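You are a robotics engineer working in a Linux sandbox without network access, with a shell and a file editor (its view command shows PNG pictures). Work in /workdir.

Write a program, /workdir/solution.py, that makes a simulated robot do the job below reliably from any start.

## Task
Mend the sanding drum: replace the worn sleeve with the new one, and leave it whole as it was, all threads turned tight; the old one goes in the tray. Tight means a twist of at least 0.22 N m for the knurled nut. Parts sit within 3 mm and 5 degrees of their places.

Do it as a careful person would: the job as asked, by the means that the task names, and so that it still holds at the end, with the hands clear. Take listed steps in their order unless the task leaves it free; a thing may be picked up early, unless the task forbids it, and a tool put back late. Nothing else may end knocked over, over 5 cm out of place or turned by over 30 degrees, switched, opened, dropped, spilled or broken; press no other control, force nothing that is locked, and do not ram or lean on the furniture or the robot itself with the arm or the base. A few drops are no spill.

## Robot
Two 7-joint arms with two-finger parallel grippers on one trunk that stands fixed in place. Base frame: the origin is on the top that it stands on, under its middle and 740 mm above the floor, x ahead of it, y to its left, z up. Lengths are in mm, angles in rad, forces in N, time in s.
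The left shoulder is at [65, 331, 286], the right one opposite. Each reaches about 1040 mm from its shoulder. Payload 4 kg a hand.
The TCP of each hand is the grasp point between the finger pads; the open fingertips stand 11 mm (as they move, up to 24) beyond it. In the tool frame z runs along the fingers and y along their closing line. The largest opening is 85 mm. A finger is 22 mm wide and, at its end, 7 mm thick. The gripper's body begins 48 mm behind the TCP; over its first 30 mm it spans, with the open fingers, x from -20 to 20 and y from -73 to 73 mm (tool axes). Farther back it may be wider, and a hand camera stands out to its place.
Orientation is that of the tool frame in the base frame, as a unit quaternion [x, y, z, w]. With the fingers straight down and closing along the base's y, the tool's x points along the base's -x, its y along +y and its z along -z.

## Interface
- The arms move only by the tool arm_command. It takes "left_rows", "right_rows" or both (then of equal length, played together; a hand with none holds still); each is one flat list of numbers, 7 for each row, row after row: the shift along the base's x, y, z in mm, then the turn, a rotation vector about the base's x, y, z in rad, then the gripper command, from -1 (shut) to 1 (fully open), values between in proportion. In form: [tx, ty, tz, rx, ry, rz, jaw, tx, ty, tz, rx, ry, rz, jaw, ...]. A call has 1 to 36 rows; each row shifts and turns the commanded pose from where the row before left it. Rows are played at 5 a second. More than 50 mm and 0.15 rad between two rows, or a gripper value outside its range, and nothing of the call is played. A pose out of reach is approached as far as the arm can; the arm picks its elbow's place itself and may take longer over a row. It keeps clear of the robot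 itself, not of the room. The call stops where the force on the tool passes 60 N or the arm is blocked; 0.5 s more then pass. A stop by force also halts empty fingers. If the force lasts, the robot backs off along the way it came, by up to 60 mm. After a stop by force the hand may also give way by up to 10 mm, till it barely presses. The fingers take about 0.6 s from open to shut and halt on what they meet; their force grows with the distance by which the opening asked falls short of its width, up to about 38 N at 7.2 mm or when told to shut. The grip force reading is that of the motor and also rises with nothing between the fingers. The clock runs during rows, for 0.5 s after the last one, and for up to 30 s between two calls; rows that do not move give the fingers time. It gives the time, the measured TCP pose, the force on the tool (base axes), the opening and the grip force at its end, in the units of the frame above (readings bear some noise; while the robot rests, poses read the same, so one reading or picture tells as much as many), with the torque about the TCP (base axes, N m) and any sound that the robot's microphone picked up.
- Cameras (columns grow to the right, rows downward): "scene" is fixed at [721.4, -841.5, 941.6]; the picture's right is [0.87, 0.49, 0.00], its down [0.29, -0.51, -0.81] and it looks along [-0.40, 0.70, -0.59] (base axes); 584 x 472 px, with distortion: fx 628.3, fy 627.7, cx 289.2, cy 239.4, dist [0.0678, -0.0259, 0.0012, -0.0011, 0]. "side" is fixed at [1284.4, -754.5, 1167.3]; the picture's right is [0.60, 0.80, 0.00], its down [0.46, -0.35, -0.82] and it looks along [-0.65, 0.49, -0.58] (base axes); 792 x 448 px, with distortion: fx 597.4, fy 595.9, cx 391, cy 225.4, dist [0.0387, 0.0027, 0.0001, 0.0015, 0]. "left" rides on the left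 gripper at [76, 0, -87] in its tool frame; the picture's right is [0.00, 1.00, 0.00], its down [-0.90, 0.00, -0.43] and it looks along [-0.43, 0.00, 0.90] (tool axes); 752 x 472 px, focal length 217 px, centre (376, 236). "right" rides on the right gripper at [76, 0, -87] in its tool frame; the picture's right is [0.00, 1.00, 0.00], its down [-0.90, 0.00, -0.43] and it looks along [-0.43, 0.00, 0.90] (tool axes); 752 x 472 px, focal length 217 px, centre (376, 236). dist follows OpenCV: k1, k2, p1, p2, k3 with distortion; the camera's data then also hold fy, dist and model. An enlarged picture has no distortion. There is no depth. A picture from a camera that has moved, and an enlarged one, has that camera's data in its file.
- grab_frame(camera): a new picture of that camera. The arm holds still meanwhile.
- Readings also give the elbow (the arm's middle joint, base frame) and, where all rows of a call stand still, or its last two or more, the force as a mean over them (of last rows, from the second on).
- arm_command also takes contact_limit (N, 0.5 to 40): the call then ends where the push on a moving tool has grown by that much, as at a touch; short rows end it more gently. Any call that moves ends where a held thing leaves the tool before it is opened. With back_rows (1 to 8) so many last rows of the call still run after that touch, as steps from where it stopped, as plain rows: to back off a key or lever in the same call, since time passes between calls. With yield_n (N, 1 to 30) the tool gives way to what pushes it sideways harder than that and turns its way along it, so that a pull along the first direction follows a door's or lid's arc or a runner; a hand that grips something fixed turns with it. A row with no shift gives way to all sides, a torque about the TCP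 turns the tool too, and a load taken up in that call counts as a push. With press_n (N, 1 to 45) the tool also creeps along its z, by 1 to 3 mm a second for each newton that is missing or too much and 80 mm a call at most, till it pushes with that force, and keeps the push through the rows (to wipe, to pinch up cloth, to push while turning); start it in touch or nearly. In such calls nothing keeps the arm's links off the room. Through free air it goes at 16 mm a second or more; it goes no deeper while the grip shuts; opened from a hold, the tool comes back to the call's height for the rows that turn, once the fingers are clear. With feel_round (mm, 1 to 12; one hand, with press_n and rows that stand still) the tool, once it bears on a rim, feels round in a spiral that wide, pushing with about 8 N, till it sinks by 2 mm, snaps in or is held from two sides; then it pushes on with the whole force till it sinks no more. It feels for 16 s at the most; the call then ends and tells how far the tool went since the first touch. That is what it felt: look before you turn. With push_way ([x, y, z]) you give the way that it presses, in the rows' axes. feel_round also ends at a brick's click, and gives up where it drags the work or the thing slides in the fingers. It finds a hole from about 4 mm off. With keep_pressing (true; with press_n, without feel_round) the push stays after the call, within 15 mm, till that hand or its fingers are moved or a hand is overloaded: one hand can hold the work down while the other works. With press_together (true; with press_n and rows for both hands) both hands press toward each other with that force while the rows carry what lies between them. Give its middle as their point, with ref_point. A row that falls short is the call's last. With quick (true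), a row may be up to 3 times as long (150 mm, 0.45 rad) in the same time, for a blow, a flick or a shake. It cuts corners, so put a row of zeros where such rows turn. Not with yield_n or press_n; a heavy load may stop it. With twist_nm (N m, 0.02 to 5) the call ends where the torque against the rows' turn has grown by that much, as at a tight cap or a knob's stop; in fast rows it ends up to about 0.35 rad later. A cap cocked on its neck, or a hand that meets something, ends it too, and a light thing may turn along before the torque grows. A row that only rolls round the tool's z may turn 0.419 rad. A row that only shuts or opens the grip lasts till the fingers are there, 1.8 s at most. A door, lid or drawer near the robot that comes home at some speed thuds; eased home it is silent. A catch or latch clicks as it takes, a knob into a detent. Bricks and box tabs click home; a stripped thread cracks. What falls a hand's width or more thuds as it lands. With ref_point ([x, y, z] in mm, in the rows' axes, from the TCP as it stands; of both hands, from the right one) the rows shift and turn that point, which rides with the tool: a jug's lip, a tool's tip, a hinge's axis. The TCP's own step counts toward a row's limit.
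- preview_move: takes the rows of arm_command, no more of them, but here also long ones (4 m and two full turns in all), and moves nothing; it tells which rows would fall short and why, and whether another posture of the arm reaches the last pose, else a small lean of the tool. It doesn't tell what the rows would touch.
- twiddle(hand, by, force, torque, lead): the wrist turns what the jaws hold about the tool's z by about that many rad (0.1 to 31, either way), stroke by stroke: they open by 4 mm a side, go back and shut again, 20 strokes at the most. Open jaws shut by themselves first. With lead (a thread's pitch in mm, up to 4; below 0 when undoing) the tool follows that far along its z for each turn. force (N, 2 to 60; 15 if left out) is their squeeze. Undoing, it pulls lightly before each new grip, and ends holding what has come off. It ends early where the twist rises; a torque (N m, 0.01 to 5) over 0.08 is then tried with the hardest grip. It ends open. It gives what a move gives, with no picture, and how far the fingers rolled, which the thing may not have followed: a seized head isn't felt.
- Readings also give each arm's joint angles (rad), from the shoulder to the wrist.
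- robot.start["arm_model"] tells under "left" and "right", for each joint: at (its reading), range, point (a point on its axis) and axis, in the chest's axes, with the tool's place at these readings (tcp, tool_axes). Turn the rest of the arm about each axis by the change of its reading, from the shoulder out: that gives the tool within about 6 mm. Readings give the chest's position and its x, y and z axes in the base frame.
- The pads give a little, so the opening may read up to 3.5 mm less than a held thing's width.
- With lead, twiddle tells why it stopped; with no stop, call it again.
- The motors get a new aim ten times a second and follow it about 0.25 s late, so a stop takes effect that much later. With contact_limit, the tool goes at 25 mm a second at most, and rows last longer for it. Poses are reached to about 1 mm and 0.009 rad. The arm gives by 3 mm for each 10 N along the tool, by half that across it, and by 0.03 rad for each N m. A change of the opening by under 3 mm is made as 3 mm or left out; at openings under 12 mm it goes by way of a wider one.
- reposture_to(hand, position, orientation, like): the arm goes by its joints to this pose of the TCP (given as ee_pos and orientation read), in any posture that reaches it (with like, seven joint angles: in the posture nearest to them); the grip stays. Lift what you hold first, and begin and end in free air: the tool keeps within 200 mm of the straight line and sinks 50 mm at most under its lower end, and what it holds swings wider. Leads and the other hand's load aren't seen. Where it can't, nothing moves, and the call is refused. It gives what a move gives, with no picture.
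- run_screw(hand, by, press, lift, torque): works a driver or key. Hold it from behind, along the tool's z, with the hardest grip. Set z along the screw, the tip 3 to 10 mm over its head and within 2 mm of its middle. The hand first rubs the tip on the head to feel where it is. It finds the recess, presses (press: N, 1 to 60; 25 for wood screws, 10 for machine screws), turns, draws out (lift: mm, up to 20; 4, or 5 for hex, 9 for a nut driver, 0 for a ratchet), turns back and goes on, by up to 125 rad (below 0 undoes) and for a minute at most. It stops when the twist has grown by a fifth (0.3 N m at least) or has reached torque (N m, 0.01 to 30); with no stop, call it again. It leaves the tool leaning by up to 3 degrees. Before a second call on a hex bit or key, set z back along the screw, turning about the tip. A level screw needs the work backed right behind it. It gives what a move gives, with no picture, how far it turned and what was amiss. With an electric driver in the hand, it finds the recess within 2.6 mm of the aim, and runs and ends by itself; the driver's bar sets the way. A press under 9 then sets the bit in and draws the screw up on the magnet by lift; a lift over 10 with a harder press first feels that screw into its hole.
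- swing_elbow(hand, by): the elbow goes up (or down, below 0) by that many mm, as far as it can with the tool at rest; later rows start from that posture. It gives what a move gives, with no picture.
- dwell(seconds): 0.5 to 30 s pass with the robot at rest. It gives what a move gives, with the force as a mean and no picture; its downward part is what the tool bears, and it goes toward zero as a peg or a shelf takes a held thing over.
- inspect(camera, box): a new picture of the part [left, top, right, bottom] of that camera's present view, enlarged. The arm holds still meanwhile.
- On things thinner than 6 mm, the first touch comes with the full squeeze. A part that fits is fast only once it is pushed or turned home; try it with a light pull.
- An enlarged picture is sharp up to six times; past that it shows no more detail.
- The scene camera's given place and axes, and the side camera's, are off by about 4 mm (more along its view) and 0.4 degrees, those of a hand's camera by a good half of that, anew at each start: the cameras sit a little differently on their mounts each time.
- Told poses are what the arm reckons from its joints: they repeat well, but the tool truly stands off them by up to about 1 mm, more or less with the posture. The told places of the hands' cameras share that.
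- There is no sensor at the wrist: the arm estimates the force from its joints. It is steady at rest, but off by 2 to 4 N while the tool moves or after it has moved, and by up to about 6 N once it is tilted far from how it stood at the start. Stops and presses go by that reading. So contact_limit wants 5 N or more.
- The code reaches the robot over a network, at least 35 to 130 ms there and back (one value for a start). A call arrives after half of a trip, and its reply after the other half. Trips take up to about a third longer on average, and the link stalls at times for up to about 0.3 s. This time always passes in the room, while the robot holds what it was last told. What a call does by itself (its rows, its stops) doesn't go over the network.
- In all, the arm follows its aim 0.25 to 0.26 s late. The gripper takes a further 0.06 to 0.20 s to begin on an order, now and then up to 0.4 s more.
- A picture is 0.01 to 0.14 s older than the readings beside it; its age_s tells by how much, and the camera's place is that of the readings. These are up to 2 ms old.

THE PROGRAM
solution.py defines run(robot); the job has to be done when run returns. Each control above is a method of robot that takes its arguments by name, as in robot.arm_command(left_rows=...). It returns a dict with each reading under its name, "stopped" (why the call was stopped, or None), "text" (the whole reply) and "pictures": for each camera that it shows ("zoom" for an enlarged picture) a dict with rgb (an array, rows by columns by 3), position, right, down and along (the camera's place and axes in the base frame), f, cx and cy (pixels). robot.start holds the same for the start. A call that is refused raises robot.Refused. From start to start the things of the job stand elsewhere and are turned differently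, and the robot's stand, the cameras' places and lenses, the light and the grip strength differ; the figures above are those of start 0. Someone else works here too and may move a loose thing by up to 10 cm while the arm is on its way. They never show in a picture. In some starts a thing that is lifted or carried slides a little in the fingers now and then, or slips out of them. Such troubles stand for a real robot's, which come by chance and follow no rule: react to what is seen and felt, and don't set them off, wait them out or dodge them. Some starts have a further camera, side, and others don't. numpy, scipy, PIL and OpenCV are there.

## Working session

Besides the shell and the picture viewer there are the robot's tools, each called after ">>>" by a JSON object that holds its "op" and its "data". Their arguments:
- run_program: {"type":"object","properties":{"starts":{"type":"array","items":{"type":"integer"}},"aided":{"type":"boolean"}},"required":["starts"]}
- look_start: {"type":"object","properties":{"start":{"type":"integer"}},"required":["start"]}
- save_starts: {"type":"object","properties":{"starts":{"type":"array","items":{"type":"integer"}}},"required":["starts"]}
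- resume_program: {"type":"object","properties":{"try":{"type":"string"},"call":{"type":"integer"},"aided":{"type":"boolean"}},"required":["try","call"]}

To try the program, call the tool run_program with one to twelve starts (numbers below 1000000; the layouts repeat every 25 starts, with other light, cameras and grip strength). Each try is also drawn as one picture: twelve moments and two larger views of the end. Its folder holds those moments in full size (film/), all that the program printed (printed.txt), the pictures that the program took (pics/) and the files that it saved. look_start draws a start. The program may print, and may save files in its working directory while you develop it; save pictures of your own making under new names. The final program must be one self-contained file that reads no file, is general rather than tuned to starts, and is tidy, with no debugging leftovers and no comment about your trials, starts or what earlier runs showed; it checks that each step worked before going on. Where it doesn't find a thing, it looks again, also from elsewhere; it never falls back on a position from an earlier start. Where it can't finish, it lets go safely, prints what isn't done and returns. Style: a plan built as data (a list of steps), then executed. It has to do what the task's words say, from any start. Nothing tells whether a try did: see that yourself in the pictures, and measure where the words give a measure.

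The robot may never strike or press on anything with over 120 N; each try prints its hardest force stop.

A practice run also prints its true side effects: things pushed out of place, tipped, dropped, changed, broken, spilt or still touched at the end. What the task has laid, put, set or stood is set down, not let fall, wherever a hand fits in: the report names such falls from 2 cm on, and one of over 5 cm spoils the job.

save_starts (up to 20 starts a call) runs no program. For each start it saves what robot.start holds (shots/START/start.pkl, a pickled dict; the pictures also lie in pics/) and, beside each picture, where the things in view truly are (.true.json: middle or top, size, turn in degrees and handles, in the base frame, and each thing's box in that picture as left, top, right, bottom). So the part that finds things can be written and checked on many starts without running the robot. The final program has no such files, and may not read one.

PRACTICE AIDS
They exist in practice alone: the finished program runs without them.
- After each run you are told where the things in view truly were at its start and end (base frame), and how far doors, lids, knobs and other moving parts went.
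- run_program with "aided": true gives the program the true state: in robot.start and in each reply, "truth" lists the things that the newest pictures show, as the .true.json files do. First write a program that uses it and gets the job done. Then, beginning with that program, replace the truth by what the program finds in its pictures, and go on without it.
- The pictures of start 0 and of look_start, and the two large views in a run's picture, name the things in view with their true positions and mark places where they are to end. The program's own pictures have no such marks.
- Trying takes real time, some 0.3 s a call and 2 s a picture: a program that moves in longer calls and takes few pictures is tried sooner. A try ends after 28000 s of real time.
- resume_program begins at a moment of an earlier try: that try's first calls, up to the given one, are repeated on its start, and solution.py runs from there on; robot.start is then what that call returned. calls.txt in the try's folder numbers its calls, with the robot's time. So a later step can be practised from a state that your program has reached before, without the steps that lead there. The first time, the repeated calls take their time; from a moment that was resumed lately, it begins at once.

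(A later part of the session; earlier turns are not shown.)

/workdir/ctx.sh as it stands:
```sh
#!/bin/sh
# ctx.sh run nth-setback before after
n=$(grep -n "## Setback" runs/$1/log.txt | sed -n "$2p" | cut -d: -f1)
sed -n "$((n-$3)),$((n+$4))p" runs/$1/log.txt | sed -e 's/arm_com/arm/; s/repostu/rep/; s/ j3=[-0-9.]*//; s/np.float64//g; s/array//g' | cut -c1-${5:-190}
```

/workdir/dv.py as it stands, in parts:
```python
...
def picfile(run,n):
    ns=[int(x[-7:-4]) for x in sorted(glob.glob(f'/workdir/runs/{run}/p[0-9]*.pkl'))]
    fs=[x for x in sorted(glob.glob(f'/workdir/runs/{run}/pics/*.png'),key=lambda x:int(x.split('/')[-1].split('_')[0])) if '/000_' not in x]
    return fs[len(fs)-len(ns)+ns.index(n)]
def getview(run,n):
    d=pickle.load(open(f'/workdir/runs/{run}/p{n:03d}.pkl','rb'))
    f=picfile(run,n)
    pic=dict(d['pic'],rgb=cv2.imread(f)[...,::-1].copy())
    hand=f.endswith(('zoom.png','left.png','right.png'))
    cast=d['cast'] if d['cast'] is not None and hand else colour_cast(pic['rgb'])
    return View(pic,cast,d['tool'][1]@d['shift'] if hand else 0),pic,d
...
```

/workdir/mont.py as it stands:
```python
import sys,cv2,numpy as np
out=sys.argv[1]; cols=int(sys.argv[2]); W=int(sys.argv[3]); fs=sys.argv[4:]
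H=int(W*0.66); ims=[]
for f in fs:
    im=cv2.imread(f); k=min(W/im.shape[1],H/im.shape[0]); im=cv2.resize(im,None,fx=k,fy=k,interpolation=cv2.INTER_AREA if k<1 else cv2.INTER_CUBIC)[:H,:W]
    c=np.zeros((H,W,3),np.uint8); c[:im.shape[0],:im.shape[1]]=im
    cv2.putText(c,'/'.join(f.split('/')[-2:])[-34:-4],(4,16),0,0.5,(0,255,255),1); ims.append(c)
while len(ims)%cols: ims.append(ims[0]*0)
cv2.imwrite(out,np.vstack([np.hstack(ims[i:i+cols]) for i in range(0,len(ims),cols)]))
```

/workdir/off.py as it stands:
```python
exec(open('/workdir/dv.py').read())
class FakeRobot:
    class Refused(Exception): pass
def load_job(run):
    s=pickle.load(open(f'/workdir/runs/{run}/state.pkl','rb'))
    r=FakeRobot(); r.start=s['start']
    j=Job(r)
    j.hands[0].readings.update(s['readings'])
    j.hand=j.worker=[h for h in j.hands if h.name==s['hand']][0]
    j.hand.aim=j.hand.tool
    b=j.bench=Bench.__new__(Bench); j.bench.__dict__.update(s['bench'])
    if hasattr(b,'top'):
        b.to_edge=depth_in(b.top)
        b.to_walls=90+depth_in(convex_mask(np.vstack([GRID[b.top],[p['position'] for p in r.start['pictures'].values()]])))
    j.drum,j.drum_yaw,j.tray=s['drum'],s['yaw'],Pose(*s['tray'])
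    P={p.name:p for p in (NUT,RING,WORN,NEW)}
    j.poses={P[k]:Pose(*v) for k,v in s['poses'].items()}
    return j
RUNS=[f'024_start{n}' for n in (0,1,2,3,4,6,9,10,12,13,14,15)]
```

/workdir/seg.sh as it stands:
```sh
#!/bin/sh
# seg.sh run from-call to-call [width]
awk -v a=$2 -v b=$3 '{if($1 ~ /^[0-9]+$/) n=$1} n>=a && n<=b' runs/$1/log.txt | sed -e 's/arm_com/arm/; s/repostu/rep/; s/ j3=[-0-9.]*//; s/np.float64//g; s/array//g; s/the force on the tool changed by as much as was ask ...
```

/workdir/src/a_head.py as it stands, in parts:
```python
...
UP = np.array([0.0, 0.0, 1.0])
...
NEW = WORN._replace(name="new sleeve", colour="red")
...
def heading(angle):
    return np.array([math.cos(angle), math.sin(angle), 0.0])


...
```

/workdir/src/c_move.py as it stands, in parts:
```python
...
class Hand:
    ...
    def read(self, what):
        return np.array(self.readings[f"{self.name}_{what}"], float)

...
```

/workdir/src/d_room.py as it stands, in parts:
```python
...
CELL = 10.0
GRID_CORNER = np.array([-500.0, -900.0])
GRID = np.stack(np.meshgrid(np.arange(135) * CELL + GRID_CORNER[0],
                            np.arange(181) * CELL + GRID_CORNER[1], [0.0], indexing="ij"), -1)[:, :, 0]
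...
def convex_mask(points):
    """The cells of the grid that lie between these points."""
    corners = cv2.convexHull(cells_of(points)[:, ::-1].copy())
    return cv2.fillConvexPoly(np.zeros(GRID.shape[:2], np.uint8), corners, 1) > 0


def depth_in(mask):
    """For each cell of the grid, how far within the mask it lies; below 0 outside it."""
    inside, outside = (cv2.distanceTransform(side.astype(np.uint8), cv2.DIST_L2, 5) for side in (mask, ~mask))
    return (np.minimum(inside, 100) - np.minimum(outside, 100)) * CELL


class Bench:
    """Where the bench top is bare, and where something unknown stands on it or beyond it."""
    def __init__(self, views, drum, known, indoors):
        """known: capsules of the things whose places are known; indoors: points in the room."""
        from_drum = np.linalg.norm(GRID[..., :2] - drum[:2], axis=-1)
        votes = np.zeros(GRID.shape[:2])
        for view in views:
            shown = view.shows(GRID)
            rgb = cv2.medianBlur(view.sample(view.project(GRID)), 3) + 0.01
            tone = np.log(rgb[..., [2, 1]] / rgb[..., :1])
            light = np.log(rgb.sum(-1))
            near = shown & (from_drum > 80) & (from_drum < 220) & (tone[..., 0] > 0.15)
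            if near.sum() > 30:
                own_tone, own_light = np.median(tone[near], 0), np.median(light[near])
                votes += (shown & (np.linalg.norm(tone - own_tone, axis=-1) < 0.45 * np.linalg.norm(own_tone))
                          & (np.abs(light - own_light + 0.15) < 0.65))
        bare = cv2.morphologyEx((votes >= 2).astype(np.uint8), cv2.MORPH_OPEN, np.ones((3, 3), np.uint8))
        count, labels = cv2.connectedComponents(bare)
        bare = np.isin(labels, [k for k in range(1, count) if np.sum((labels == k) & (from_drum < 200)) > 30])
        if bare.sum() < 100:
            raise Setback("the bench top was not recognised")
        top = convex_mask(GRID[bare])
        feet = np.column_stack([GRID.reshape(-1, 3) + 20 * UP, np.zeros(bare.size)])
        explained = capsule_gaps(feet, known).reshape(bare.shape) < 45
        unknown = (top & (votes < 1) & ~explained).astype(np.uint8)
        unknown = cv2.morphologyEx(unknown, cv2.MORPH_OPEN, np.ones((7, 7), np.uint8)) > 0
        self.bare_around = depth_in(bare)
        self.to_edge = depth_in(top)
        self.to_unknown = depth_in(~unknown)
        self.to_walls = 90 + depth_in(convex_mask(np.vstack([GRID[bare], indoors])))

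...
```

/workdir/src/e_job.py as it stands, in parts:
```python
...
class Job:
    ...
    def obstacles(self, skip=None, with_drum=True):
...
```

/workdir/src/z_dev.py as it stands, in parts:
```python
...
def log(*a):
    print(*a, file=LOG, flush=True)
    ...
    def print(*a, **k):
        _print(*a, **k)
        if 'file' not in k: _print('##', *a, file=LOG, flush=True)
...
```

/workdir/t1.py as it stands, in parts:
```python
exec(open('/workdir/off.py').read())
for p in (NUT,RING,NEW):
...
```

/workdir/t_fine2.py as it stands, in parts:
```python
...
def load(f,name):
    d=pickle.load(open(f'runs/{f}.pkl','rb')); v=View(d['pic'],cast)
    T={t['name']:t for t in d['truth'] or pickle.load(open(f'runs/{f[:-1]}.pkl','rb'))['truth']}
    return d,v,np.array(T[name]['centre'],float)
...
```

>>> {"op": "run_program", "data": {"starts": [0,1,3,13,12,14,2], "aided": true}}

```text
start 0: the program ran to its end; ended at 600 s after 344 calls; force stops 0; side effects: none; picture: runs/025_start0/film.png
truly, at the start (base frame, mm): new sleeve middle [172.0, 237.0, 37.0], turned 87.0 degrees; guide ring middle [150.0, 80.0, 139.0], turned 90.0 degrees; knurled nut middle [150.0, 80.0, 153.0], turned 90.0 degrees; worn sleeve middle [150.0, 80.0, 95.0], turned 90.0 degrees; tray top [140.0, -190.0, 4.0], turned 90.0 degrees
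truly, at the end (base frame, mm): 
Done: find the drum, the new sleeve and the tray.
Done: measure the drum.
Done: undo the nut.
Done: set the nut aside.
Done: set the ring aside.
Done: put the worn sleeve in the tray.
Done: see that the core has stayed on the shaft.
Done: upset new.
Setback while trying to fit the new sleeve: the new sleeve had fallen over, and has been stood up again.
Done: fit the new sleeve.
Done: upset ring.
Done: put the ring back.
Done: upset nut.
Setback while trying to put the nut back: the nut had fallen over, and has been stood up again.
Done: put the nut back.
drum [149.29  80.7    0.  ] yaw 0.0 cam [ 1.59 -0.85 -3.66] calls 344 clock 600.1 real 714

start 1: the program ran to its end; ended at 724 s after 401 calls; force stops 0; side effects: none; picture: runs/025_start1/film.png
truly, at the start (base frame, mm): new sleeve middle [225.0, 420.0, 37.0], turned -23.0 degrees; guide ring middle [150.0, 180.0, 139.0], turned 90.0 degrees; knurled nut middle [150.0, 180.0, 153.0], turned 90.0 degrees; worn sleeve middle [150.0, 180.0, 95.0], turned 90.0 degrees; tray top [140.0, -90.0, 4.0], turned 90.0 degrees; tray middle [140.0, -90.0, 20.0], turned 90.0 degrees
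truly, at the end (base frame, mm): rubber core middle [150.0, 180.0, 96.0], turned 90.0 degrees; new sleeve middle [150.0, 180.0, 95.0], turned 8.0 degrees; guide ring middle [150.0, 180.0, 139.0], turned -164.0 degrees; knurled nut middle [150.0, 180.0, 164.0], turned 11.0 degrees; worn sleeve middle [140.0, -84.0, 41.0], turned 60.0 degrees; tray top [140.0, -90.0, 4.0], turned 90.0 degrees; tray middle [140.0, -90.0, 20.0], turned 90.0 degrees; leaflet middle [-218.0, 197.0, 133.0], turned 95.0 degrees
Done: find the drum, the new sleeve and the tray.
Done: measure the drum.
Done: undo the nut.
Done: set the nut aside.
Done: set the ring aside.
Done: put the worn sleeve in the tray.
Done: see that the core has stayed on the shaft.
Setback while trying to upset new: the new sleeve is not where it was expected.
Setback while trying to upset new: the new sleeve was out of reach.
Done: upset new.
Setback while trying to fit the new sleeve: the new sleeve had fallen over, and has been stood up again.
Done: fit the new sleeve.
Done: upset ring.
Done: put the ring back.
Done: upset nut.
Setback while trying to put the nut back: the nut had fallen over, and has been stood up again.
Done: put the nut back.
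drum [150.07 180.89   0.  ] yaw 0.0 cam [-0.28  2.1  -0.85] calls 401 clock 724.2 real 808

start 3: the program ran to its end; ended at 304 s after 180 calls; force stops 0; side effects: none; picture: runs/025_start3/film.png
truly, at the start (base frame, mm): new sleeve middle [194.0, -428.0, 37.0], turned -174.0 degrees; guide ring middle [100.0, -130.0, 139.0], turned -90.0 degrees; knurled nut middle [100.0, -130.0, 153.0], turned -90.0 degrees; worn sleeve middle [100.0, -130.0, 95.0], turned -90.0 degrees; tray top [110.0, 140.0, 4.0], turned -90.0 degrees; leaflet middle [350.0, -245.0, 133.0], turned -87.0 degrees
truly, at the end (base frame, mm): rubber core middle [100.0, -130.0, 96.0], turned -90.0 degrees; new sleeve middle [194.0, -427.0, 37.0], turned -176.0 degrees; guide ring middle [181.0, -219.0, 6.0], turned -153.0 degrees; knurled nut middle [180.0, -20.0, 9.0], turned -62.0 degrees; worn sleeve middle [111.0, 140.0, 41.0], turned -120.0 degrees; tray top [110.0, 140.0, 4.0], turned -90.0 degrees; leaflet middle [350.0, -245.0, 133.0], turned -87.0 degrees
Done: find the drum, the new sleeve and the tray.
Done: measure the drum.
Done: undo the nut.
Done: set the nut aside.
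Setback while trying to set the ring aside: the left arm stopped: stopped in row 5 (left hand): the held thing left the tool; the commanded pose is now the measured one.
Done: set the ring aside.
Done: put the worn sleeve in the tray.
Done: see that the core has stayed on the shaft.
Setback while trying to upset new: the left arm stopped: stopped in row 3 (left hand): the held thing left the tool; the commanded pose is now the measured one.
Done: upset new.
Setback while trying to fit the new sleeve: the left arm fell short of its aim.
Setback while trying to fit the new sleeve: the left arm fell short of its aim.
Setback while trying to fit the new sleeve: the left arm fell short of its aim.
Setback while trying to fit the new sleeve: the left arm fell short of its aim.
Not done: fit the new sleeve; upset ring; put the ring back; upset nut; put the nut back.
drum [ 100.67 -129.23    0.  ] yaw 0.0 cam [-2.35  0.35 -2.12] calls 180 clock 303.6 real 334

start 13: the program ran to its end; ended at 632 s after 356 calls; force stops 0; side effects: none; picture: runs/025_start13/film.png
truly, at the start (base frame, mm): new sleeve middle [93.0, 91.0, 37.0], turned 18.0 degrees; guide ring middle [49.0, 191.0, 139.0], turned -135.0 degrees; knurled nut middle [49.0, 191.0, 153.0], turned -135.0 degrees; worn sleeve middle [49.0, 191.0, 95.0], turned -135.0 degrees; tray top [247.0, 375.0, 4.0], turned -135.0 degrees; leaflet middle [328.0, 43.0, 133.0], turned -135.0 degrees; tray middle [247.0, 375.0, 20.0], turned -135.0 degrees
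truly, at the end (base frame, mm): new sleeve middle [50.0, 191.0, 95.0], turned 55.0 degrees; guide ring middle [50.0, 191.0, 139.0], turned -22.0 degrees; knurled nut middle [191.0, 232.0, 9.0], turned 10.0 degrees; worn sleeve middle [251.0, 379.0, 41.0], turned -75.0 degrees; tray top [247.0, 375.0, 4.0], turned -135.0 degrees; tray middle [247.0, 375.0, 20.0], turned -135.0 degrees; leaflet middle [340.0, 30.0, 133.0], turned -138.0 degrees
Done: find the drum, the new sleeve and the tray.
Done: measure the drum.
Done: undo the nut.
Done: set the nut aside.
Done: set the ring aside.
Done: put the worn sleeve in the tray.
Done: see that the core has stayed on the shaft.
Setback while trying to upset new: the new sleeve is not where it was expected.
Done: upset new.
Setback while trying to fit the new sleeve: the new sleeve had fallen over, and has been stood up again.
Done: fit the new sleeve.
Done: upset ring.
Done: put the ring back.
Setback while trying to upset nut: the right arm fell short of its aim.
Setback while trying to upset nut: the right arm fell short of its aim.
Setback while trying to upset nut: the right arm stopped: stopped in row 2 (right hand): the held thing left the tool; the commanded pose is now the measured one.
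Setback while trying to upset nut: the right arm fell short of its aim.
Not done: upset nut; put the nut back.
drum [ 50.04 190.46   0.  ] yaw -2.85 cam [-1.34 -0.02  4.02] calls 356 clock 631.5 real 715

start 12: the program ran to its end; ended at 649 s after 396 calls; force stops 0; side effects: none; picture: runs/025_start12/film.png
truly, at the start (base frame, mm): new sleeve middle [36.0, 191.0, 37.0], turned -145.0 degrees; guide ring middle [150.0, 80.0, 139.0], turned 90.0 degrees; knurled nut middle [150.0, 80.0, 153.0], turned 90.0 degrees; worn sleeve middle [150.0, 80.0, 95.0], turned 90.0 degrees; tray top [140.0, -190.0, 4.0], turned 90.0 degrees
truly, at the end (base frame, mm): new sleeve middle [150.0, 80.0, 95.0], turned -102.0 degrees; guide ring middle [150.0, 80.0, 139.0], turned -26.0 degrees; knurled nut middle [179.0, 226.0, 18.0], turned -75.0 degrees; worn sleeve middle [137.0, -189.0, 41.0], turned 120.0 degrees; tray top [140.0, -190.0, 4.0], turned 90.0 degrees; leaflet middle [-224.0, -15.0, 133.0], turned 105.0 degrees
Done: find the drum, the new sleeve and the tray.
Done: measure the drum.
Done: undo the nut.
Done: set the nut aside.
Done: set the ring aside.
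Done: put the worn sleeve in the tray.
Done: see that the core has stayed on the shaft.
Done: upset new.
Setback while trying to fit the new sleeve: the new sleeve had fallen over, and has been stood up again.
Done: fit the new sleeve.
Done: upset ring.
Setback while trying to put the ring back: the ring had fallen over, and has been stood up again.
Done: put the ring back.
Done: upset nut.
Setback while trying to put the nut back: the nut is not where it was expected.
Setback while trying to put the nut back: the fingers met something on the way to the nut.
Setback while trying to put the nut back: the nut is not where it was expected.
Setback while trying to put the nut back: the nut is not where it was expected.
Not done: put the nut back.
drum [150.38  78.94   0.  ] yaw 0.0 cam [ 3.43  1.43 -2.12] calls 396 clock 648.9 real 751

start 14: the program ran to its end; ended at 600 s after 373 calls; force stops 0; side effects: none; picture: runs/025_start14/film.png
truly, at the start (base frame, mm): new sleeve middle [194.0, -181.0, 37.0], turned -123.0 degrees; guide ring middle [100.0, -130.0, 139.0], turned -90.0 degrees; knurled nut middle [100.0, -130.0, 153.0], turned -90.0 degrees; worn sleeve middle [100.0, -130.0, 95.0], turned -90.0 degrees; tray top [110.0, 140.0, 4.0], turned -90.0 degrees; leaflet middle [443.0, -236.0, 133.0], turned -98.0 degrees
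truly, at the end (base frame, mm): new sleeve middle [99.0, -130.0, 95.0], turned -15.0 degrees; guide ring middle [100.0, -130.0, 139.0], turned 7.0 degrees; knurled nut middle [100.0, -130.0, 164.0], turned 102.0 degrees; worn sleeve middle [107.0, 140.0, 41.0], turned -120.0 degrees; tray top [110.0, 140.0, 4.0], turned -90.0 degrees; tray middle [110.0, 140.0, 20.0], turned -90.0 degrees; leaflet middle [445.0, -237.0, 133.0], turned -99.0 degrees
Done: find the drum, the new sleeve and the tray.
Done: measure the drum.
Done: undo the nut.
Done: set the nut aside.
Done: set the ring aside.
Done: put the worn sleeve in the tray.
Done: see that the core has stayed on the shaft.
Setback while trying to upset new: the new sleeve is not where it was expected.
Done: upset new.
Setback while trying to fit the new sleeve: the new sleeve had fallen over, and has been stood up again.
Done: fit the new sleeve.
Done: upset ring.
Setback while trying to put the ring back: the ring had fallen over, and has been stood up again.
Done: put the ring back.
Done: upset nut.
Setback while trying to put the nut back: the nut had fallen over, and has been stood up again.
Done: put the nut back.
drum [  99.15 -130.16    0.  ] yaw 0.0 cam [ 2.16  1.48 -0.94] calls 373 clock 599.6 real 720

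start 2: the program ran to its end; ended at 569 s after 339 calls; force stops 0; side effects: none; picture: runs/025_start2/film.png
truly, at the start (base frame, mm): new sleeve middle [236.0, 287.0, 37.0], turned -65.0 degrees; guide ring middle [150.0, 180.0, 139.0], turned 90.0 degrees; knurled nut middle [150.0, 180.0, 153.0], turned 90.0 degrees; worn sleeve middle [150.0, 180.0, 95.0], turned 90.0 degrees; tray top [140.0, -90.0, 4.0], turned 90.0 degrees
truly, at the end (base frame, mm): new sleeve middle [150.0, 180.0, 95.0], turned -123.0 degrees; guide ring middle [150.0, 180.0, 139.0], turned -172.0 degrees; knurled nut middle [218.0, 57.0, 18.0], turned -105.0 degrees; worn sleeve middle [137.0, -86.0, 41.0], turned 120.0 degrees; tray top [140.0, -90.0, 4.0], turned 90.0 degrees; tray middle [140.0, -90.0, 20.0], turned 90.0 degrees
Done: find the drum, the new sleeve and the tray.
Done: measure the drum.
Done: undo the nut.
Done: set the nut aside.
Done: set the ring aside.
Done: put the worn sleeve in the tray.
Done: see that the core has stayed on the shaft.
Done: upset new.
Setback while trying to fit the new sleeve: the new sleeve had fallen over, and has been stood up again.
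Done: fit the new sleeve.
Done: upset ring.
Setback while trying to put the ring back: the ring had fallen over, and has been stood up again.
Setback while trying to put the ring back: the right arm stopped: stopped in row 6 (right hand): the held thing left the tool; the commanded pose is now the measured one.
Done: put the ring back.
Done: upset nut.
Setback while trying to put the nut back: no free way was found.
Setback while trying to put the nut back: no free way was found.
Setback while trying to put the nut back: no free way was found.
Setback while trying to put the nut back: no free way was found.
Not done: put the nut back.
drum [149.71 179.87   0.  ] yaw 0.0 cam [0.42 1.49 0.96] calls 339 clock 569.2 real 673
```

```bash
cd /workdir && python - <<'E'
exec(open('dv.py').read())
import re
fs=[]
for r in (0,1,13,12,14,2):
    run=f'025_start{r}'; L=open(f'runs/{run}/log.txt').read().split('\n')
    for i,l in enumerate(L):
        if l.startswith('UPSET') and ('ring' in l or 'nut' in l):
            n=[int(x.split()[0]) for x in L[i-4:i] if 'inspect' in x][-1]
            fs.append(picfile(run,n)); print(r,n,l)
os.system('python mont.py m.png 4 450 '+' '.join(fs))
E
./ctx.sh 025_start3 3 16 3 170; echo; ./ctx.sh 025_start13 3 10 3 170
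```

```text
0 225 UPSET ring [240. 180.   6.] 3.141592653589793
0 283 UPSET nut [240.  180.    8.5] 3.141592653589793
1 277 UPSET ring [240.  80.   6.] 3.141592653589793
1 338 UPSET nut [240.   80.    8.5] 3.141592653589793
13 246 UPSET ring [260. 160.   6.] 0.2617993877991494
12 217 UPSET ring [240. 180.  29.] 3.141592653589793
12 298 UPSET nut [180. 220.  18.] 3.4033920413889427
14 228 UPSET ring [280. -80.  29.] 3.926990816987241
14 307 UPSET nut [300. -80.  18.] 3.926990816987241
2 219 UPSET ring [240.  80.  29.] 3.141592653589793
2 318 UPSET nut [220.  60.  18.] 2.8797932657906435
        spot red in 6: None None score=0.00
        spot red in 6: None None score=0.00
 162 inspect left 
        fit new sleeve: [ 195.   -437.74   26.02] d=[-0.2  -0.86  0.02] tilt=[ 2.61 55.57] share=0.66
        fit new sleeve: [ 195.29 -431.72   30.45] d=[0.09 5.16 4.45] tilt=[ 2.63 55.45] share=0.73
  < whereabouts (([ 195.29, -431.72,   30.45]), ([ 0.05,  0.97, -0.25])) cpu 1.2
## Done: upset new.
  > whereabouts new sleeve
  < whereabouts (([ 195.29, -431.72,   30.45]), ([ 0.05,  0.97, -0.25])) cpu 0.0
  > plan_grip new sleeve
  < plan_grip ((56.15367855213292), (-92.71975211602813)) cpu 0.0
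 163 t=288.7 rep l p=[210.8 -61.2 350. ] yaw=-23 tilt=6.6 w=74.5 g=0.0 F=[-0.5, 0.9, 1.2] Tz=0.16  
 164 t=290.5 rep l p=[ 232.8 -182.1  340.6] yaw=-47 tilt=12.8 w=74.5 g=0.1 F=[-1.0, 1.1, 0.4] Tz=0.07  
 165 t=292.5 rep l p=[ 224.3 -305.1  330.3] yaw=-70 tilt=19.5 w=74.5 g=0.1 F=[-1.5, 1.7, -1.2] Tz=0.06  
   ! repre_to was refused: it found no way there; nothing moved
 167 t=293.9 arm l p=[ 209.  -370.6  325.3] yaw=-82 tilt=22.8 w=74.5 g=0.0 F=[-1.6, 0.4, -1.4] Tz=0.11  ['left hand out of reach, approached as far as the arm can: row 4 
## Setback while trying to fit the new sleeve: the left arm fell short of its aim.
  > recover
 168 t=295.1 arm l p=[ 208.8 -370.6  326. ] yaw=-82 tilt=22.8 w=85.1 g=0.1 F=[-1.6, 0.7, -1.4] Tz=0.18  
  > whereabouts new sleeve

 285 t=502.6 arm r p=[180.  119.8  26.5] yaw=-165 tilt=0.5 w=36.0 g=34.8 F=[0.4, 0.7, 1.3] Tz=-0.04 {'contact_limit': 7.0} ["stopped in row 13 (right hand): the force on 
  > turn_quarter nut
 286 t=503.8 arm r p=[180.  119.8  26.4] yaw=-165 tilt=0.5 w=50.0 g=0.2 F=[0.6, 1.4, 0.7] Tz=-0.05  
 287 t=504.5 arm r p=[180.3 119.5  34.5] yaw=-165 tilt=0.3 w=50.0 g=0.0 F=[-1.3, 1.1, -2.7] Tz=-0.25  
 288 t=506.5 arm r p=[191.  122.8  33.7] yaw=-165 tilt=52.3 w=50.0 g=0.2 F=[-0.2, 0.9, -2.1] Tz=0.11  
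 289 t=507.5 arm r p=[191.9 122.6  25.7] yaw=-165 tilt=52.4 w=50.0 g=0.0 F=[-0.1, 0.7, -0.9] Tz=0.09 {'contact_limit': 7.0} 
 290 t=509.2 arm r p=[191.9 122.6  25.5] yaw=-165 tilt=52.4 w=36.0 g=35.0 F=[0.1, 0.5, -0.5] Tz=0.14  
 291 t=510.3 arm r p=[191.6 122.   55.5] yaw=-165 tilt=52.3 w=36.0 g=34.6 F=[-1.0, 1.6, -4.8] Tz=0.15  
 292 t=514.6 arm r p=[163.9 115.8  59.8] yaw=-165 tilt=37.6 w=36.0 g=34.0 F=[0.6, 0.9, -2.2] Tz=-0.26  
 293 t=516.2 arm r p=[164.  115.7  44. ] yaw=-165 tilt=37.6 w=36.0 g=34.7 F=[-0.1, 1.2, 0.2] Tz=-0.13 {'contact_limit': 7.0} ["right hand out of reach, approached as far 
## Setback while trying to upset nut: the right arm fell short of its aim.
  > recover
 294 t=519.0 arm r p=[164.2 115.  204.7] yaw=-165 tilt=37.5 w=36.0 g=34.5 F=[0.3, 0.7, -1.6] Tz=-0.16  
  > turning_place nut
```

View /workdir/m.png

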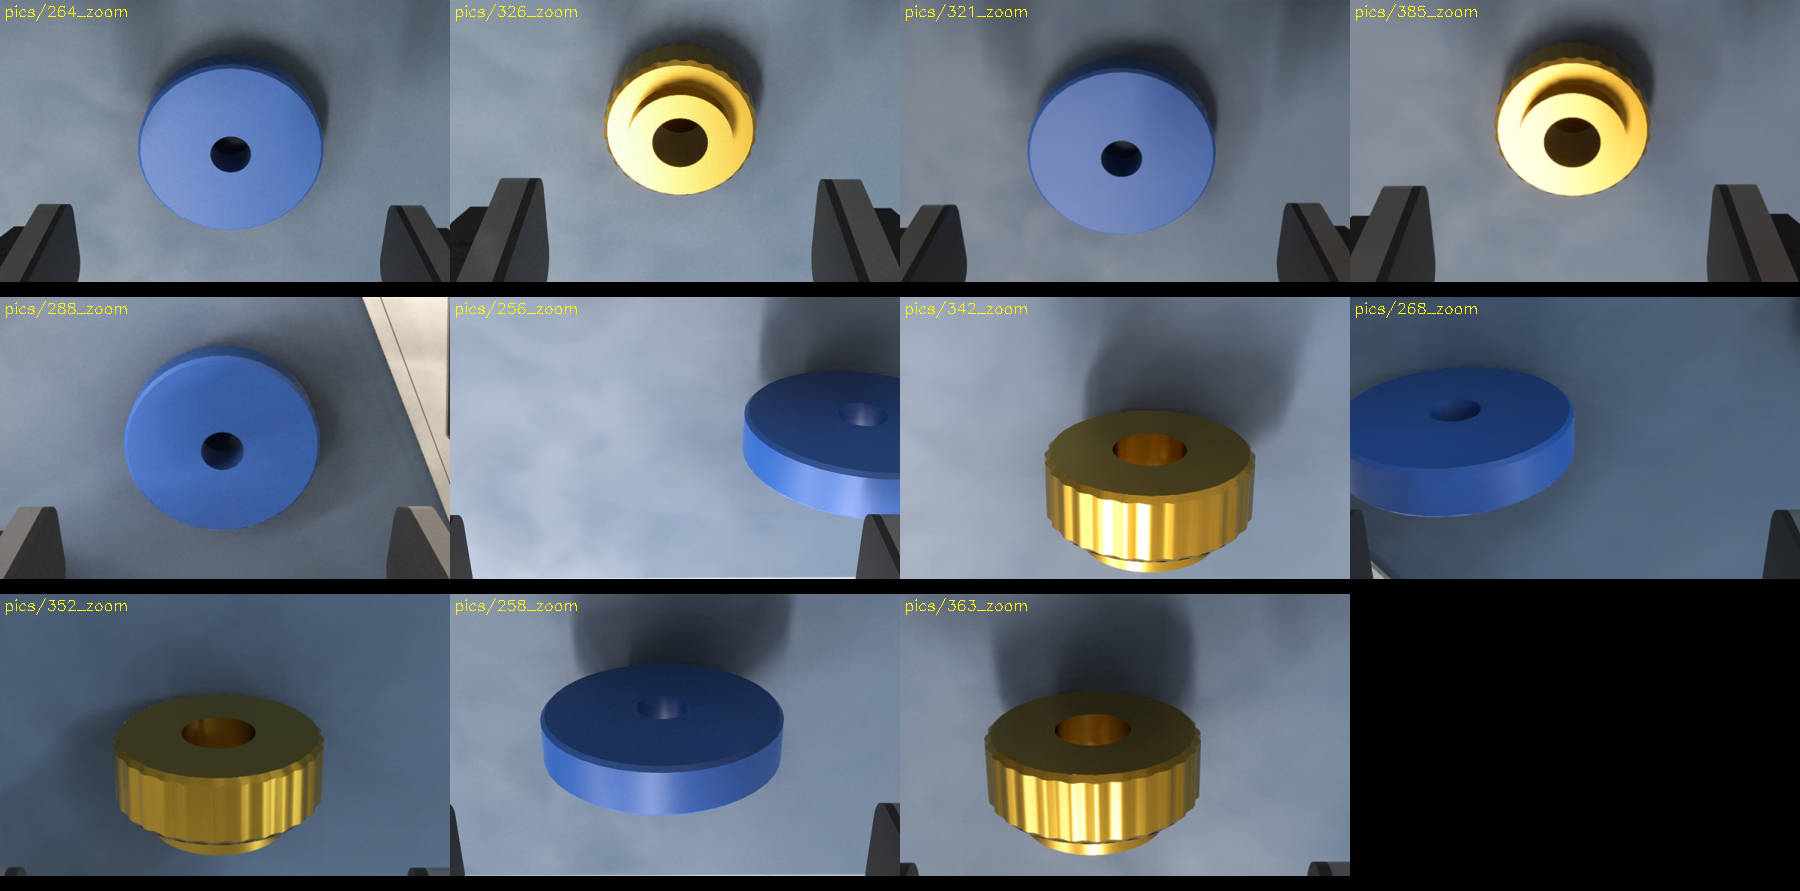

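```bash
cd /workdir && grep -h "guide ring', \[[^]]*\], 1[0-9][0-9]" runs/025_start{0,1,13}/log.txt | cut -c1-150 | head -6; grep -h "out of reach" runs/025_start{3,13}/log.txt | sed 's/.*\[.\(left\|right\) hand out/\1 hand out/' | head -5; ./seg.sh 025_start3 143 162 150 | grep -v "None None"; python - <<'E'
import pickle
s=pickle.load(open('runs/025_start3/state.pkl','rb'))
print(s['start']['arm_model']['left']['range']); print(s['readings']['left_joint angles'], s['readings']['left_elbow'], s['readings']['left_ee_pos'], s['readings']['right_elbow'], s['readings']['right_ee_pos'])
E
grep -n "leaflet" runs/025_start13/log.txt | cut -c1-60,200-420 | head; grep -n "leaflet" runs/025_start14/log.txt | sed 's/\(^[^[]*\).*\(leaflet[^)]*\).*/\1\2/'; grep -n "leaflet" runs/025_start13/log.txt | sed 's/\(^[^[]*\).*\(leaflet[^)]*\).*/\1\2/'
```

```text
 225 inspect right [('guide ring', [241.0, 180.0, 6.0], 180)]
 239 inspect right [('guide ring', [240.0, 179.0, 6.0], 180)]
 243 inspect right [('guide ring', [149.0, 81.0, 185.0], 180)]
 277 inspect right [('guide ring', [242.0, 79.0, 6.0], 180)]
 291 inspect right [('guide ring', [243.0, 79.0, 6.0], 180)]
 295 inspect right [('guide ring', [149.0, 181.0, 185.0], 180)]
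left hand out of reach, approached as far as the arm can: row 4 (row 4: the arm would meet the other arm; short by 17.0 mm and 0.0']
left hand out of reach, approached as far as the arm can: row 1 (row 1: the arm would meet the other arm; short by 23.0 mm and 0.0']
left hand out of reach, approached as far as the arm can: row 1 (row 1: the arm would meet the other arm; short by 24.0 mm and 0.0']
left hand out of reach, approached as far as the arm can: row 1 (row 1: the arm would meet the other arm; short by 24.0 mm and 0.0']
right hand out of reach, approached as far as the arm can: row 5 (row 5: the arm would meet the robot's body; short by 4.0 mm and "]
 143 t=263.4 arm l p=[265.6 54. 30.9] yaw=30 tilt=37.9 w=48.3 g=0.0 F=[-0.3, -0.4, -0.8] Tz=0.06 {'cl': 7.0} 
 144 t=264.4 arm l p=[265.6 54. 30.8] yaw=30 tilt=37.9 w=74.5 g=0.0 F=[-0.4, -0.3, -0.7] Tz=0.08 
 145 t=265.6 arm l p=[265.4 54.2 96.7] yaw=30 tilt=37.7 w=74.5 g=0.0 F=[-0.8, -0.1, -2.4] Tz=0.06 
 146 t=267.2 arm l p=[239.1 39.3 99.7] yaw=30 tilt=0.2 w=74.5 g=0.1 F=[-0.3, -0.3, -0.9] Tz=0.18 
 147 inspect left 
 148 t=268.7 arm l p=[239. 39.4 204.8] yaw=30 tilt=0.2 w=74.5 g=0.0 F=[-0.9, 0.2, -0.3] Tz=0.02 
UPSET new sleeve [240. 40. 26.] 0.5235987755982988
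 > whereabouts new sleeve
 149 t=270.4 rep l p=[239.8 40.2 300.3] yaw=30 tilt=0.3 w=74.5 g=0.0 F=[-0.4, -0.3, -0.6] Tz=-0.02 
 150 grab_frame left 
 151 t=274.4 rep l p=[240.3 39.9 299.8] yaw=93 tilt=0.1 w=74.5 g=0.1 F=[-1.4, 0.6, -0.1] Tz=0.08 
 152 grab_frame left 
 spot red in 2: [ 194.72 -424.46 37. ] [0. 0. 1.] score=0.50
 spot red in 2: [ 194.49 -435.42 26. ] [0.12 0.99 0. ] score=0.60
 153 inspect left 
 fit new sleeve: [ 194.49 -439.83 26.01] d=[ 0. -4.41 0.01] tilt=[ 1.59 55.12] share=0.42
 fit new sleeve: [ 193.69 -437.83 27.48] d=[-0.79 -2.41 1.48] tilt=[ 7.22 54.65] share=0.45
 154 t=278.8 rep l p=[239.8 39.8 299.4] yaw=30 tilt=0.4 w=74.5 g=0.0 F=[-0.3, 0.9, -0.9] Tz=0.04 
 155 t=282.7 rep l p=[239.8 39.9 299.8] yaw=-33 tilt=0.3 w=74.5 g=0.1 F=[-1.6, 0.0, -0.4] Tz=0.1 
 156 grab_frame left 
 spot red in 3: [ 194.72 -424.46 37. ] [0. 0. 1.] score=0.50
 spot red in 3: [ 194.27 -430.91 26. ] [0.07 1. 0. ] score=0.60
 157 inspect left 
 fit new sleeve: [ 192.82 -436.24 26.01] d=[-1.45 -5.33 0.01] tilt=[17.01 54.42] share=0.35
 fit new sleeve: [ 193.5 -434.06 28.24] d=[-0.77 -3.14 2.24] tilt=[17.03 54.36] share=0.35
 158 t=286.1 rep l p=[169.7 59.8 359.4] yaw=-0 tilt=0.3 w=74.5 g=0.0 F=[-0.6, 0.1, -0.4] Tz=0.13 
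 159 grab_frame left 
 160 grab_frame scene 
 161 grab_frame side 
 spot red in 6: [ 195.09 -426.31 37. ] [0. 0. 1.] score=0.76
 spot red in 6: [ 195.2 -436.88 26. ] [0.09 1. 0. ] score=0.85
 162 inspect left 
 fit new sleeve: [ 195. -437.74 26.02] d=[-0.2 -0.86 0.02] tilt=[ 2.61 55.57] share=0.66
 fit new sleeve: [ 195.29 -431.72 30.45] d=[0.09 5.16 4.45] tilt=[ 2.63 55.45] share=0.73
 < whereabouts (([ 195.29, -431.72, 30.45]), ([ 0.05, 0.97, -0.25])) cpu 1.2
## Done: upset new.
 > whereabouts new sleeve
 < whereabouts (([ 195.29, -431.72, 30.45]), ([ 0.05, 0.97, -0.25])) cpu 0.0
 > plan_grip new sleeve
 < plan_grip ((56.15367855213292), (-92.71975211602813)) cpu 0.0
[[-3.05433, 3.05433], [-2.19911, 2.19911], [-3.05433, 3.05433], [0.03491, 2.53073], [-3.05433, 3.05433], [-2.04204, 2.04204], [-3.05433, 3.05433]]
[1.306, 0.745, -0.099, 0.782, 0.037, 1.22, 0.061] [140.0, 56.0, 595.3] [208.9, -372.1, 324.7] [26.1, -447.1, 687.8] [120.4, -124.8, 960.8]
4:   4 grab_frame right [('new sleeve', [93.0, 91.0, 37.0], , [247.0, 375.0, 4.0], None), ('leaflet', [328.0, 43.0, 133.0], 0)]
237: 158 inspect right [('new sleeve', [260.0, 184.0, 25.0],
379: 246 inspect right [('guide ring', [262.0, 161.0, 6.0], 
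6:   6 grab_frame left leaflet', [443.0, -236.0, 133.0], 0
574: 352 inspect left leaflet', [445.0, -237.0, 133.0], 0
4:   4 grab_frame right leaflet', [328.0, 43.0, 133.0], 0
237: 158 inspect right leaflet', [335.0, 36.0, 133.0], 0
379: 246 inspect right leaflet', [340.0, 30.0, 133.0], 0
```

```bash
cd /workdir && ls runs/025_start13/pics | head -16 | tr '\n' ' '; python mont.py m.png 2 800 runs/025_start13/pics/000_scene.png runs/025_start13/pics/006_right.png runs/025_start13/pics/009_right.png runs/025_start13/bench.png; ./seg.sh 025_start13 138 158 120 | grep -v "None None\|fit "; ./ctx.sh 025_start2 4 12 1 150
```

```text
000_left.json 000_left.png 000_right.json 000_right.png 000_scene.json 000_scene.png 000_side.json 000_side.png 006_right.json 006_right.png 009_right.json 009_right.png 012_right.json 012_right.png 021_zoom.json 021_zoom.png  138 t=278.5 arm r p=[99.8 19.6 66. ] yaw=16 tilt=0.2 w=74.3 g=0.1 F=[-0.6, 1.0, 0.5] Tz=0.02 {'cl': 9} 
 139 t=279.6 arm r p=[99.8 19.4 66. ] yaw=16 tilt=0.2 w=51.1 g=9.1 F=[-0.4, 1.2, 0.5] Tz=0.01 
 > lift new sleeve
 140 inspect right [('new sleeve', [99.0, 19.0, 37.0], 0)]
 141 t=281.1 arm r p=[ 99.7 19.2 110.4] yaw=16 tilt=0.2 w=51.1 g=9.2 F=[-0.6, 0.7, -2.1] Tz=-0.2 
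 < lift (([ 0.2 , -0. , 29.16]), ([-0.1, -0. ]), 'bias', ([-1.51, 0. , 0.84, -0.02, -0. , 0. ])) cpu 0.0
 > turning_place new sleeve
 < turning_place (([260., 180., 0.]), (0.2617993877991494)) cpu 0.3
 142 t=283.0 rep r p=[180.2 99.7 110.4] yaw=15 tilt=0.3 w=51.1 g=9.7 F=[-1.7, 0.3, -0.6] Tz=-0.16 
 143 t=284.8 rep r p=[260.4 179.2 110.6] yaw=15 tilt=0.2 w=51.1 g=9.3 F=[-1.0, -0.2, -1.6] Tz=-0.08 
 144 grab_frame right [('new sleeve', [260.0, 179.0, 82.0], 0)]
 145 t=285.6 arm r p=[259.8 180.1 110.7] yaw=15 tilt=0.1 w=51.1 g=9.4 F=[-0.7, -0.2, -0.8] Tz=-0.05 
 146 t=289.0 arm r p=[260.2 179.8 66. ] yaw=15 tilt=0.2 w=51.1 g=9.6 F=[-0.7, 0.1, 1.2] Tz=0.01 {'cl': 7.0} ["stopped in
 > turn_quarter new sleeve
 147 t=290.0 arm r p=[260.2 179.8 65.9] yaw=15 tilt=0.1 w=74.3 g=0.1 F=[-0.5, 0.4, 0.5] Tz=0.01 
 148 t=290.7 arm r p=[259.8 180.1 74.5] yaw=15 tilt=0.2 w=74.3 g=0.1 F=[-0.5, 0.6, -2.4] Tz=-0.2 
 149 t=294.2 arm r p=[251.1 177.1 74.9] yaw=15 tilt=52.2 w=74.3 g=0.0 F=[1.0, 1.6, 0.8] Tz=-0.3 
 150 t=295.1 arm r p=[250.9 176.8 66.3] yaw=15 tilt=52.2 w=74.3 g=0.1 F=[-0.8, 0.4, 1.6] Tz=-0.13 {'cl': 7.0} 
 151 t=296.8 arm r p=[251.1 176.9 67.3] yaw=15 tilt=52.3 w=51.1 g=9.7 F=[0.2, 0.4, 2.6] Tz=-0.29 
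 152 t=298.0 arm r p=[251. 176.8 96.5] yaw=15 tilt=52.2 w=51.1 g=9.5 F=[-0.1, 1.4, -1.0] Tz=-0.26 
 153 t=301.1 arm r p=[289.1 186.9 65.8] yaw=15 tilt=37.8 w=51.1 g=10.1 F=[0.0, 1.3, -1.7] Tz=0.06 
 154 t=303.8 arm r p=[290.3 187. 35.2] yaw=15 tilt=37.2 w=51.1 g=9.5 F=[-0.9, 1.6, 1.0] Tz=0.2 {'cl': 7.0} ["stopped in 
 155 t=305.0 arm r p=[289.1 186.6 35.1] yaw=15 tilt=37.7 w=74.3 g=0.2 F=[-0.4, 2.1, -1.1] Tz=0.2 
 156 t=306.3 arm r p=[288.8 186.2 100.7] yaw=15 tilt=37.6 w=74.3 g=0.0 F=[1.0, 2.1, -3.0] Tz=-0.07 
 157 t=307.9 arm r p=[260.7 178.8 99.6] yaw=15 tilt=0.4 w=74.3 g=0.0 F=[1.0, 0.6, -1.4] Tz=-0.18 
 158 inspect right [('new sleeve', [260.0, 184.0, 25.0], 90), ('leaflet', [335.0, 36.0, 133.0], 0)]
        spot brass in 6: None None score=0.00
        spot brass in 6: None None score=0.00
        spot brass in 6: None None score=0.00
 332 inspect right 
        fit nut: [-207.28   83.25   18.  ] d=[ 4.33 -0.07 -0.  ] tilt=[54.73  5.66] share=0.72
        fit nut: [-208.73   83.19   16.63] d=[ 2.89 -0.13 -1.37] tilt=[54.65  5.66] share=0.71
  < whereabouts (([-207.28,   83.25,   18.  ]), ([0.96, 0.1 , 0.28])) cpu 1.1
## Done: upset nut.
  > whereabouts nut
  < whereabouts (([-207.28,   83.25,   18.  ]), ([0.96, 0.1 , 0.28])) cpu 0.0
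  > plan_grip nut
  < plan_grip ((57.29577951308232), (5.9074639893382495)) cpu 0.0
## Setback while trying to put the nut back: no free way was found.
  > recover
```

View /workdir/m.png

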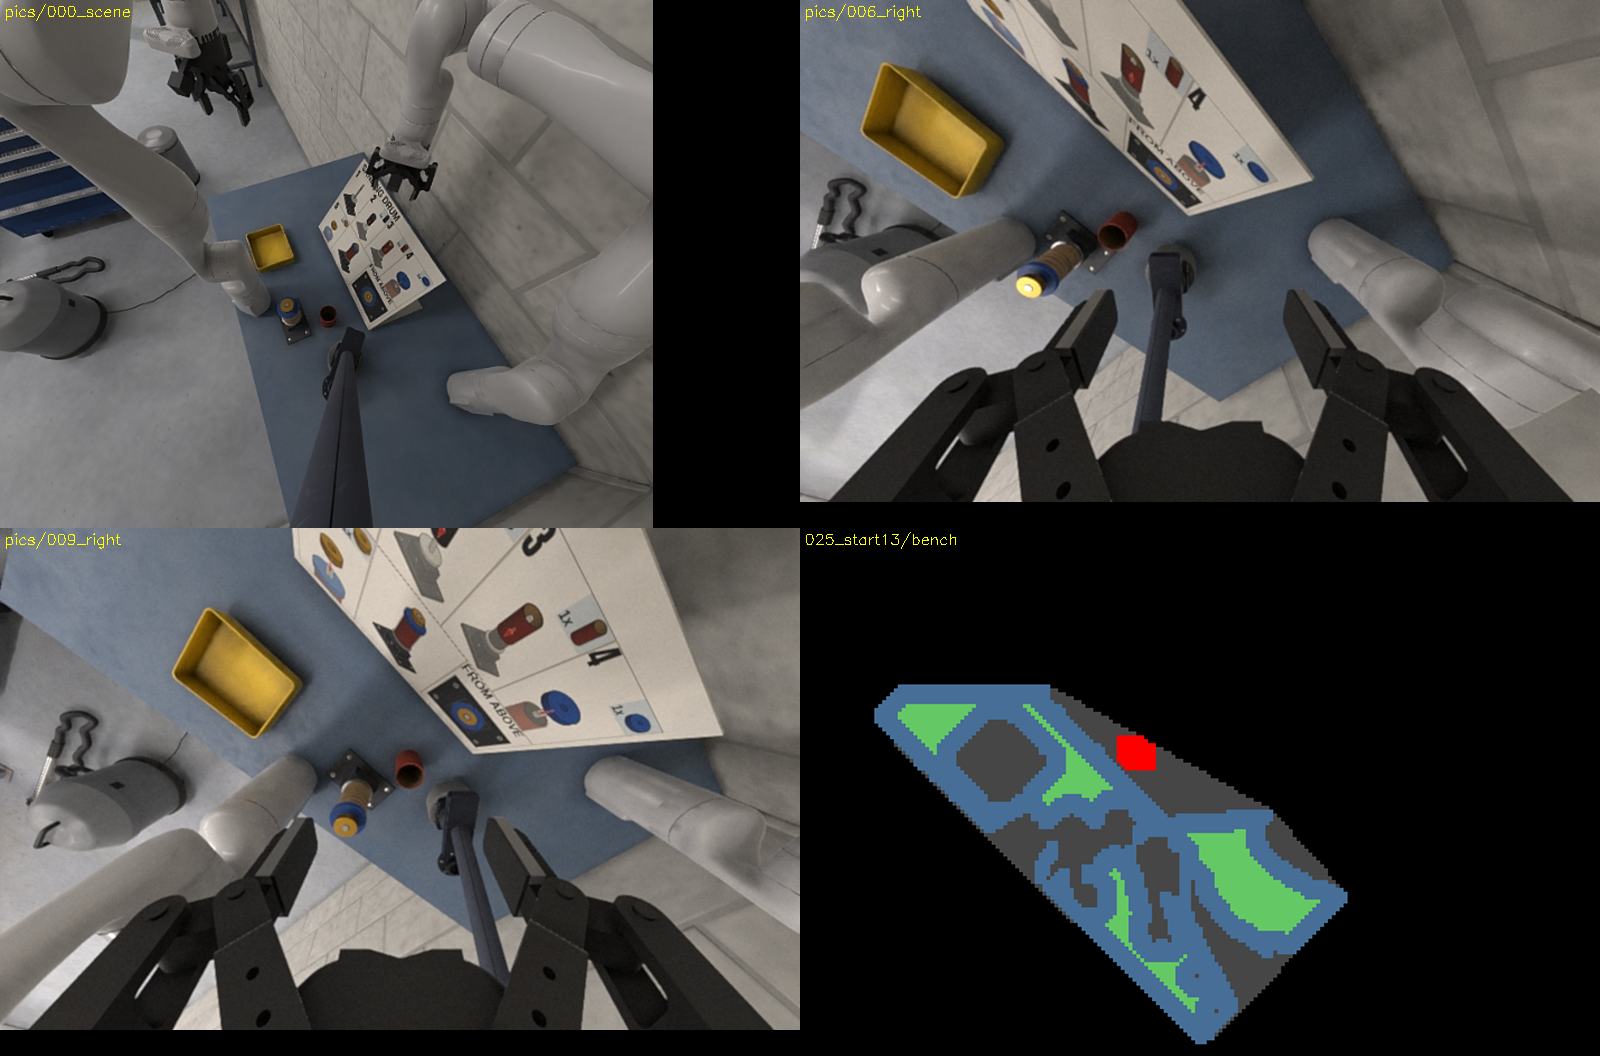

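```bash
cd /workdir && python - <<'E'
import json,glob
for f in glob.glob('shots/13/pics/*.true.json')[:1]:
    d=json.load(open(f))
    for t in (d if isinstance(d,list) else d.get('things',d)):
        if 'leaf' in str(t): print(t)
def sub(path, pairs):
    s=open(path).read()
    for a,b in pairs:
        assert s.count(a)==1,(path,a,s.count(a))
        s=s.replace(a,b)
    open(path,'w').write(s)
sub('src/d_room.py',[
('''        top = convex_mask(GRID[bare])
''','''        whole = convex_mask(cv2.boxPoints(cv2.minAreaRect(GRID[bare][:, :2].astype(np.float32))))
'''),
('(top & (votes < 1) & ~explained)','(whole & (votes < 1) & ~explained)'),
('depth_in(top)','depth_in(convex_mask(GRID[bare]))'),
])
E
cat > t3.py <<'E'
exec(open('/workdir/off.py').read())
ims=[]
runs=sys.argv[1:] or RUNS
for run in runs:
    j=load_job(run)
    L=open(f'runs/{run}/log.txt').read().split('## Done')[0].split('\n')
    ns=[int(l.split()[0]) for l in L if 'grab_frame left' in l or 'grab_frame right' in l]
    vs=[getview(run,n) for n in ns]
    b=Bench([v[0] for v in vs],j.drum,j.obstacles(),[p['position'] for p in j.robot.start['pictures'].values()])
    im = np.zeros((*b.to_edge.shape, 3), np.uint8); im[b.to_walls>0]=30; im[b.to_edge>0] = 80; im[b.bare_around > 0] = (150, 110, 70); im[b.to_unknown < 0] = (0, 0, 255)
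    K=3; im=cv2.resize(im,None,fx=K,fy=K,interpolation=cv2.INTER_NEAREST)
    px=lambda p: tuple(((np.array(p[:2])-GRID_CORNER)/CELL*K+K/2)[::-1].astype(int))
    cv2.circle(im,px(j.drum),9,(0,255,255),1); cv2.circle(im,px(j.poses[NEW].centre),8,(255,0,255),1)
    for t in [t for v in vs for t in v[2]['truth'] or [] if t['name']=='leaflet'][:1]:
        a=heading(math.radians(t['turn'])); c=np.array(t['centre']); s=t['size']
        pts=[px(c+u*a*s[0]/2+v*np.cross(UP,a)*s[1]/2) for u,v in ((1,1),(1,-1),(-1,-1),(-1,1))]
        cv2.polylines(im,[np.array(pts)],True,(255,255,255),1)
    im=im[::-1,::-1].copy()[40:]; cv2.putText(im,run,(5,15),0,0.5,(255,255,255),1); ims.append(im)
while len(ims)%3: ims.append(ims[0]*0)
cv2.imwrite('m.png',np.vstack([np.hstack(ims[i:i+3]) for i in range(0,len(ims),3)]))
E
python t3.py
```

```text
{'name': 'leaflet', 'centre': [328.0, 43.0, 133.0], 'size': [420.0, 193.0, 265.0], 'yaw': -135.0, 'tilt': 0, 'foot_top_z': [0.0, 265.0], 'box': [417, 314, 613, 453]}Traceback (most recent call last):
  File "/workdir/t3.py", line 15, in <module>
    a=heading(math.radians(t['turn'])); c=np.array(t['centre']); s=t['size']
                           ~^^^^^^^^
KeyError: 'turn'
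```

```bash
cd /workdir && sed -i "s/t\['turn'\]/t['yaw']/" t3.py && python t3.py
```

```text
(no output)
```

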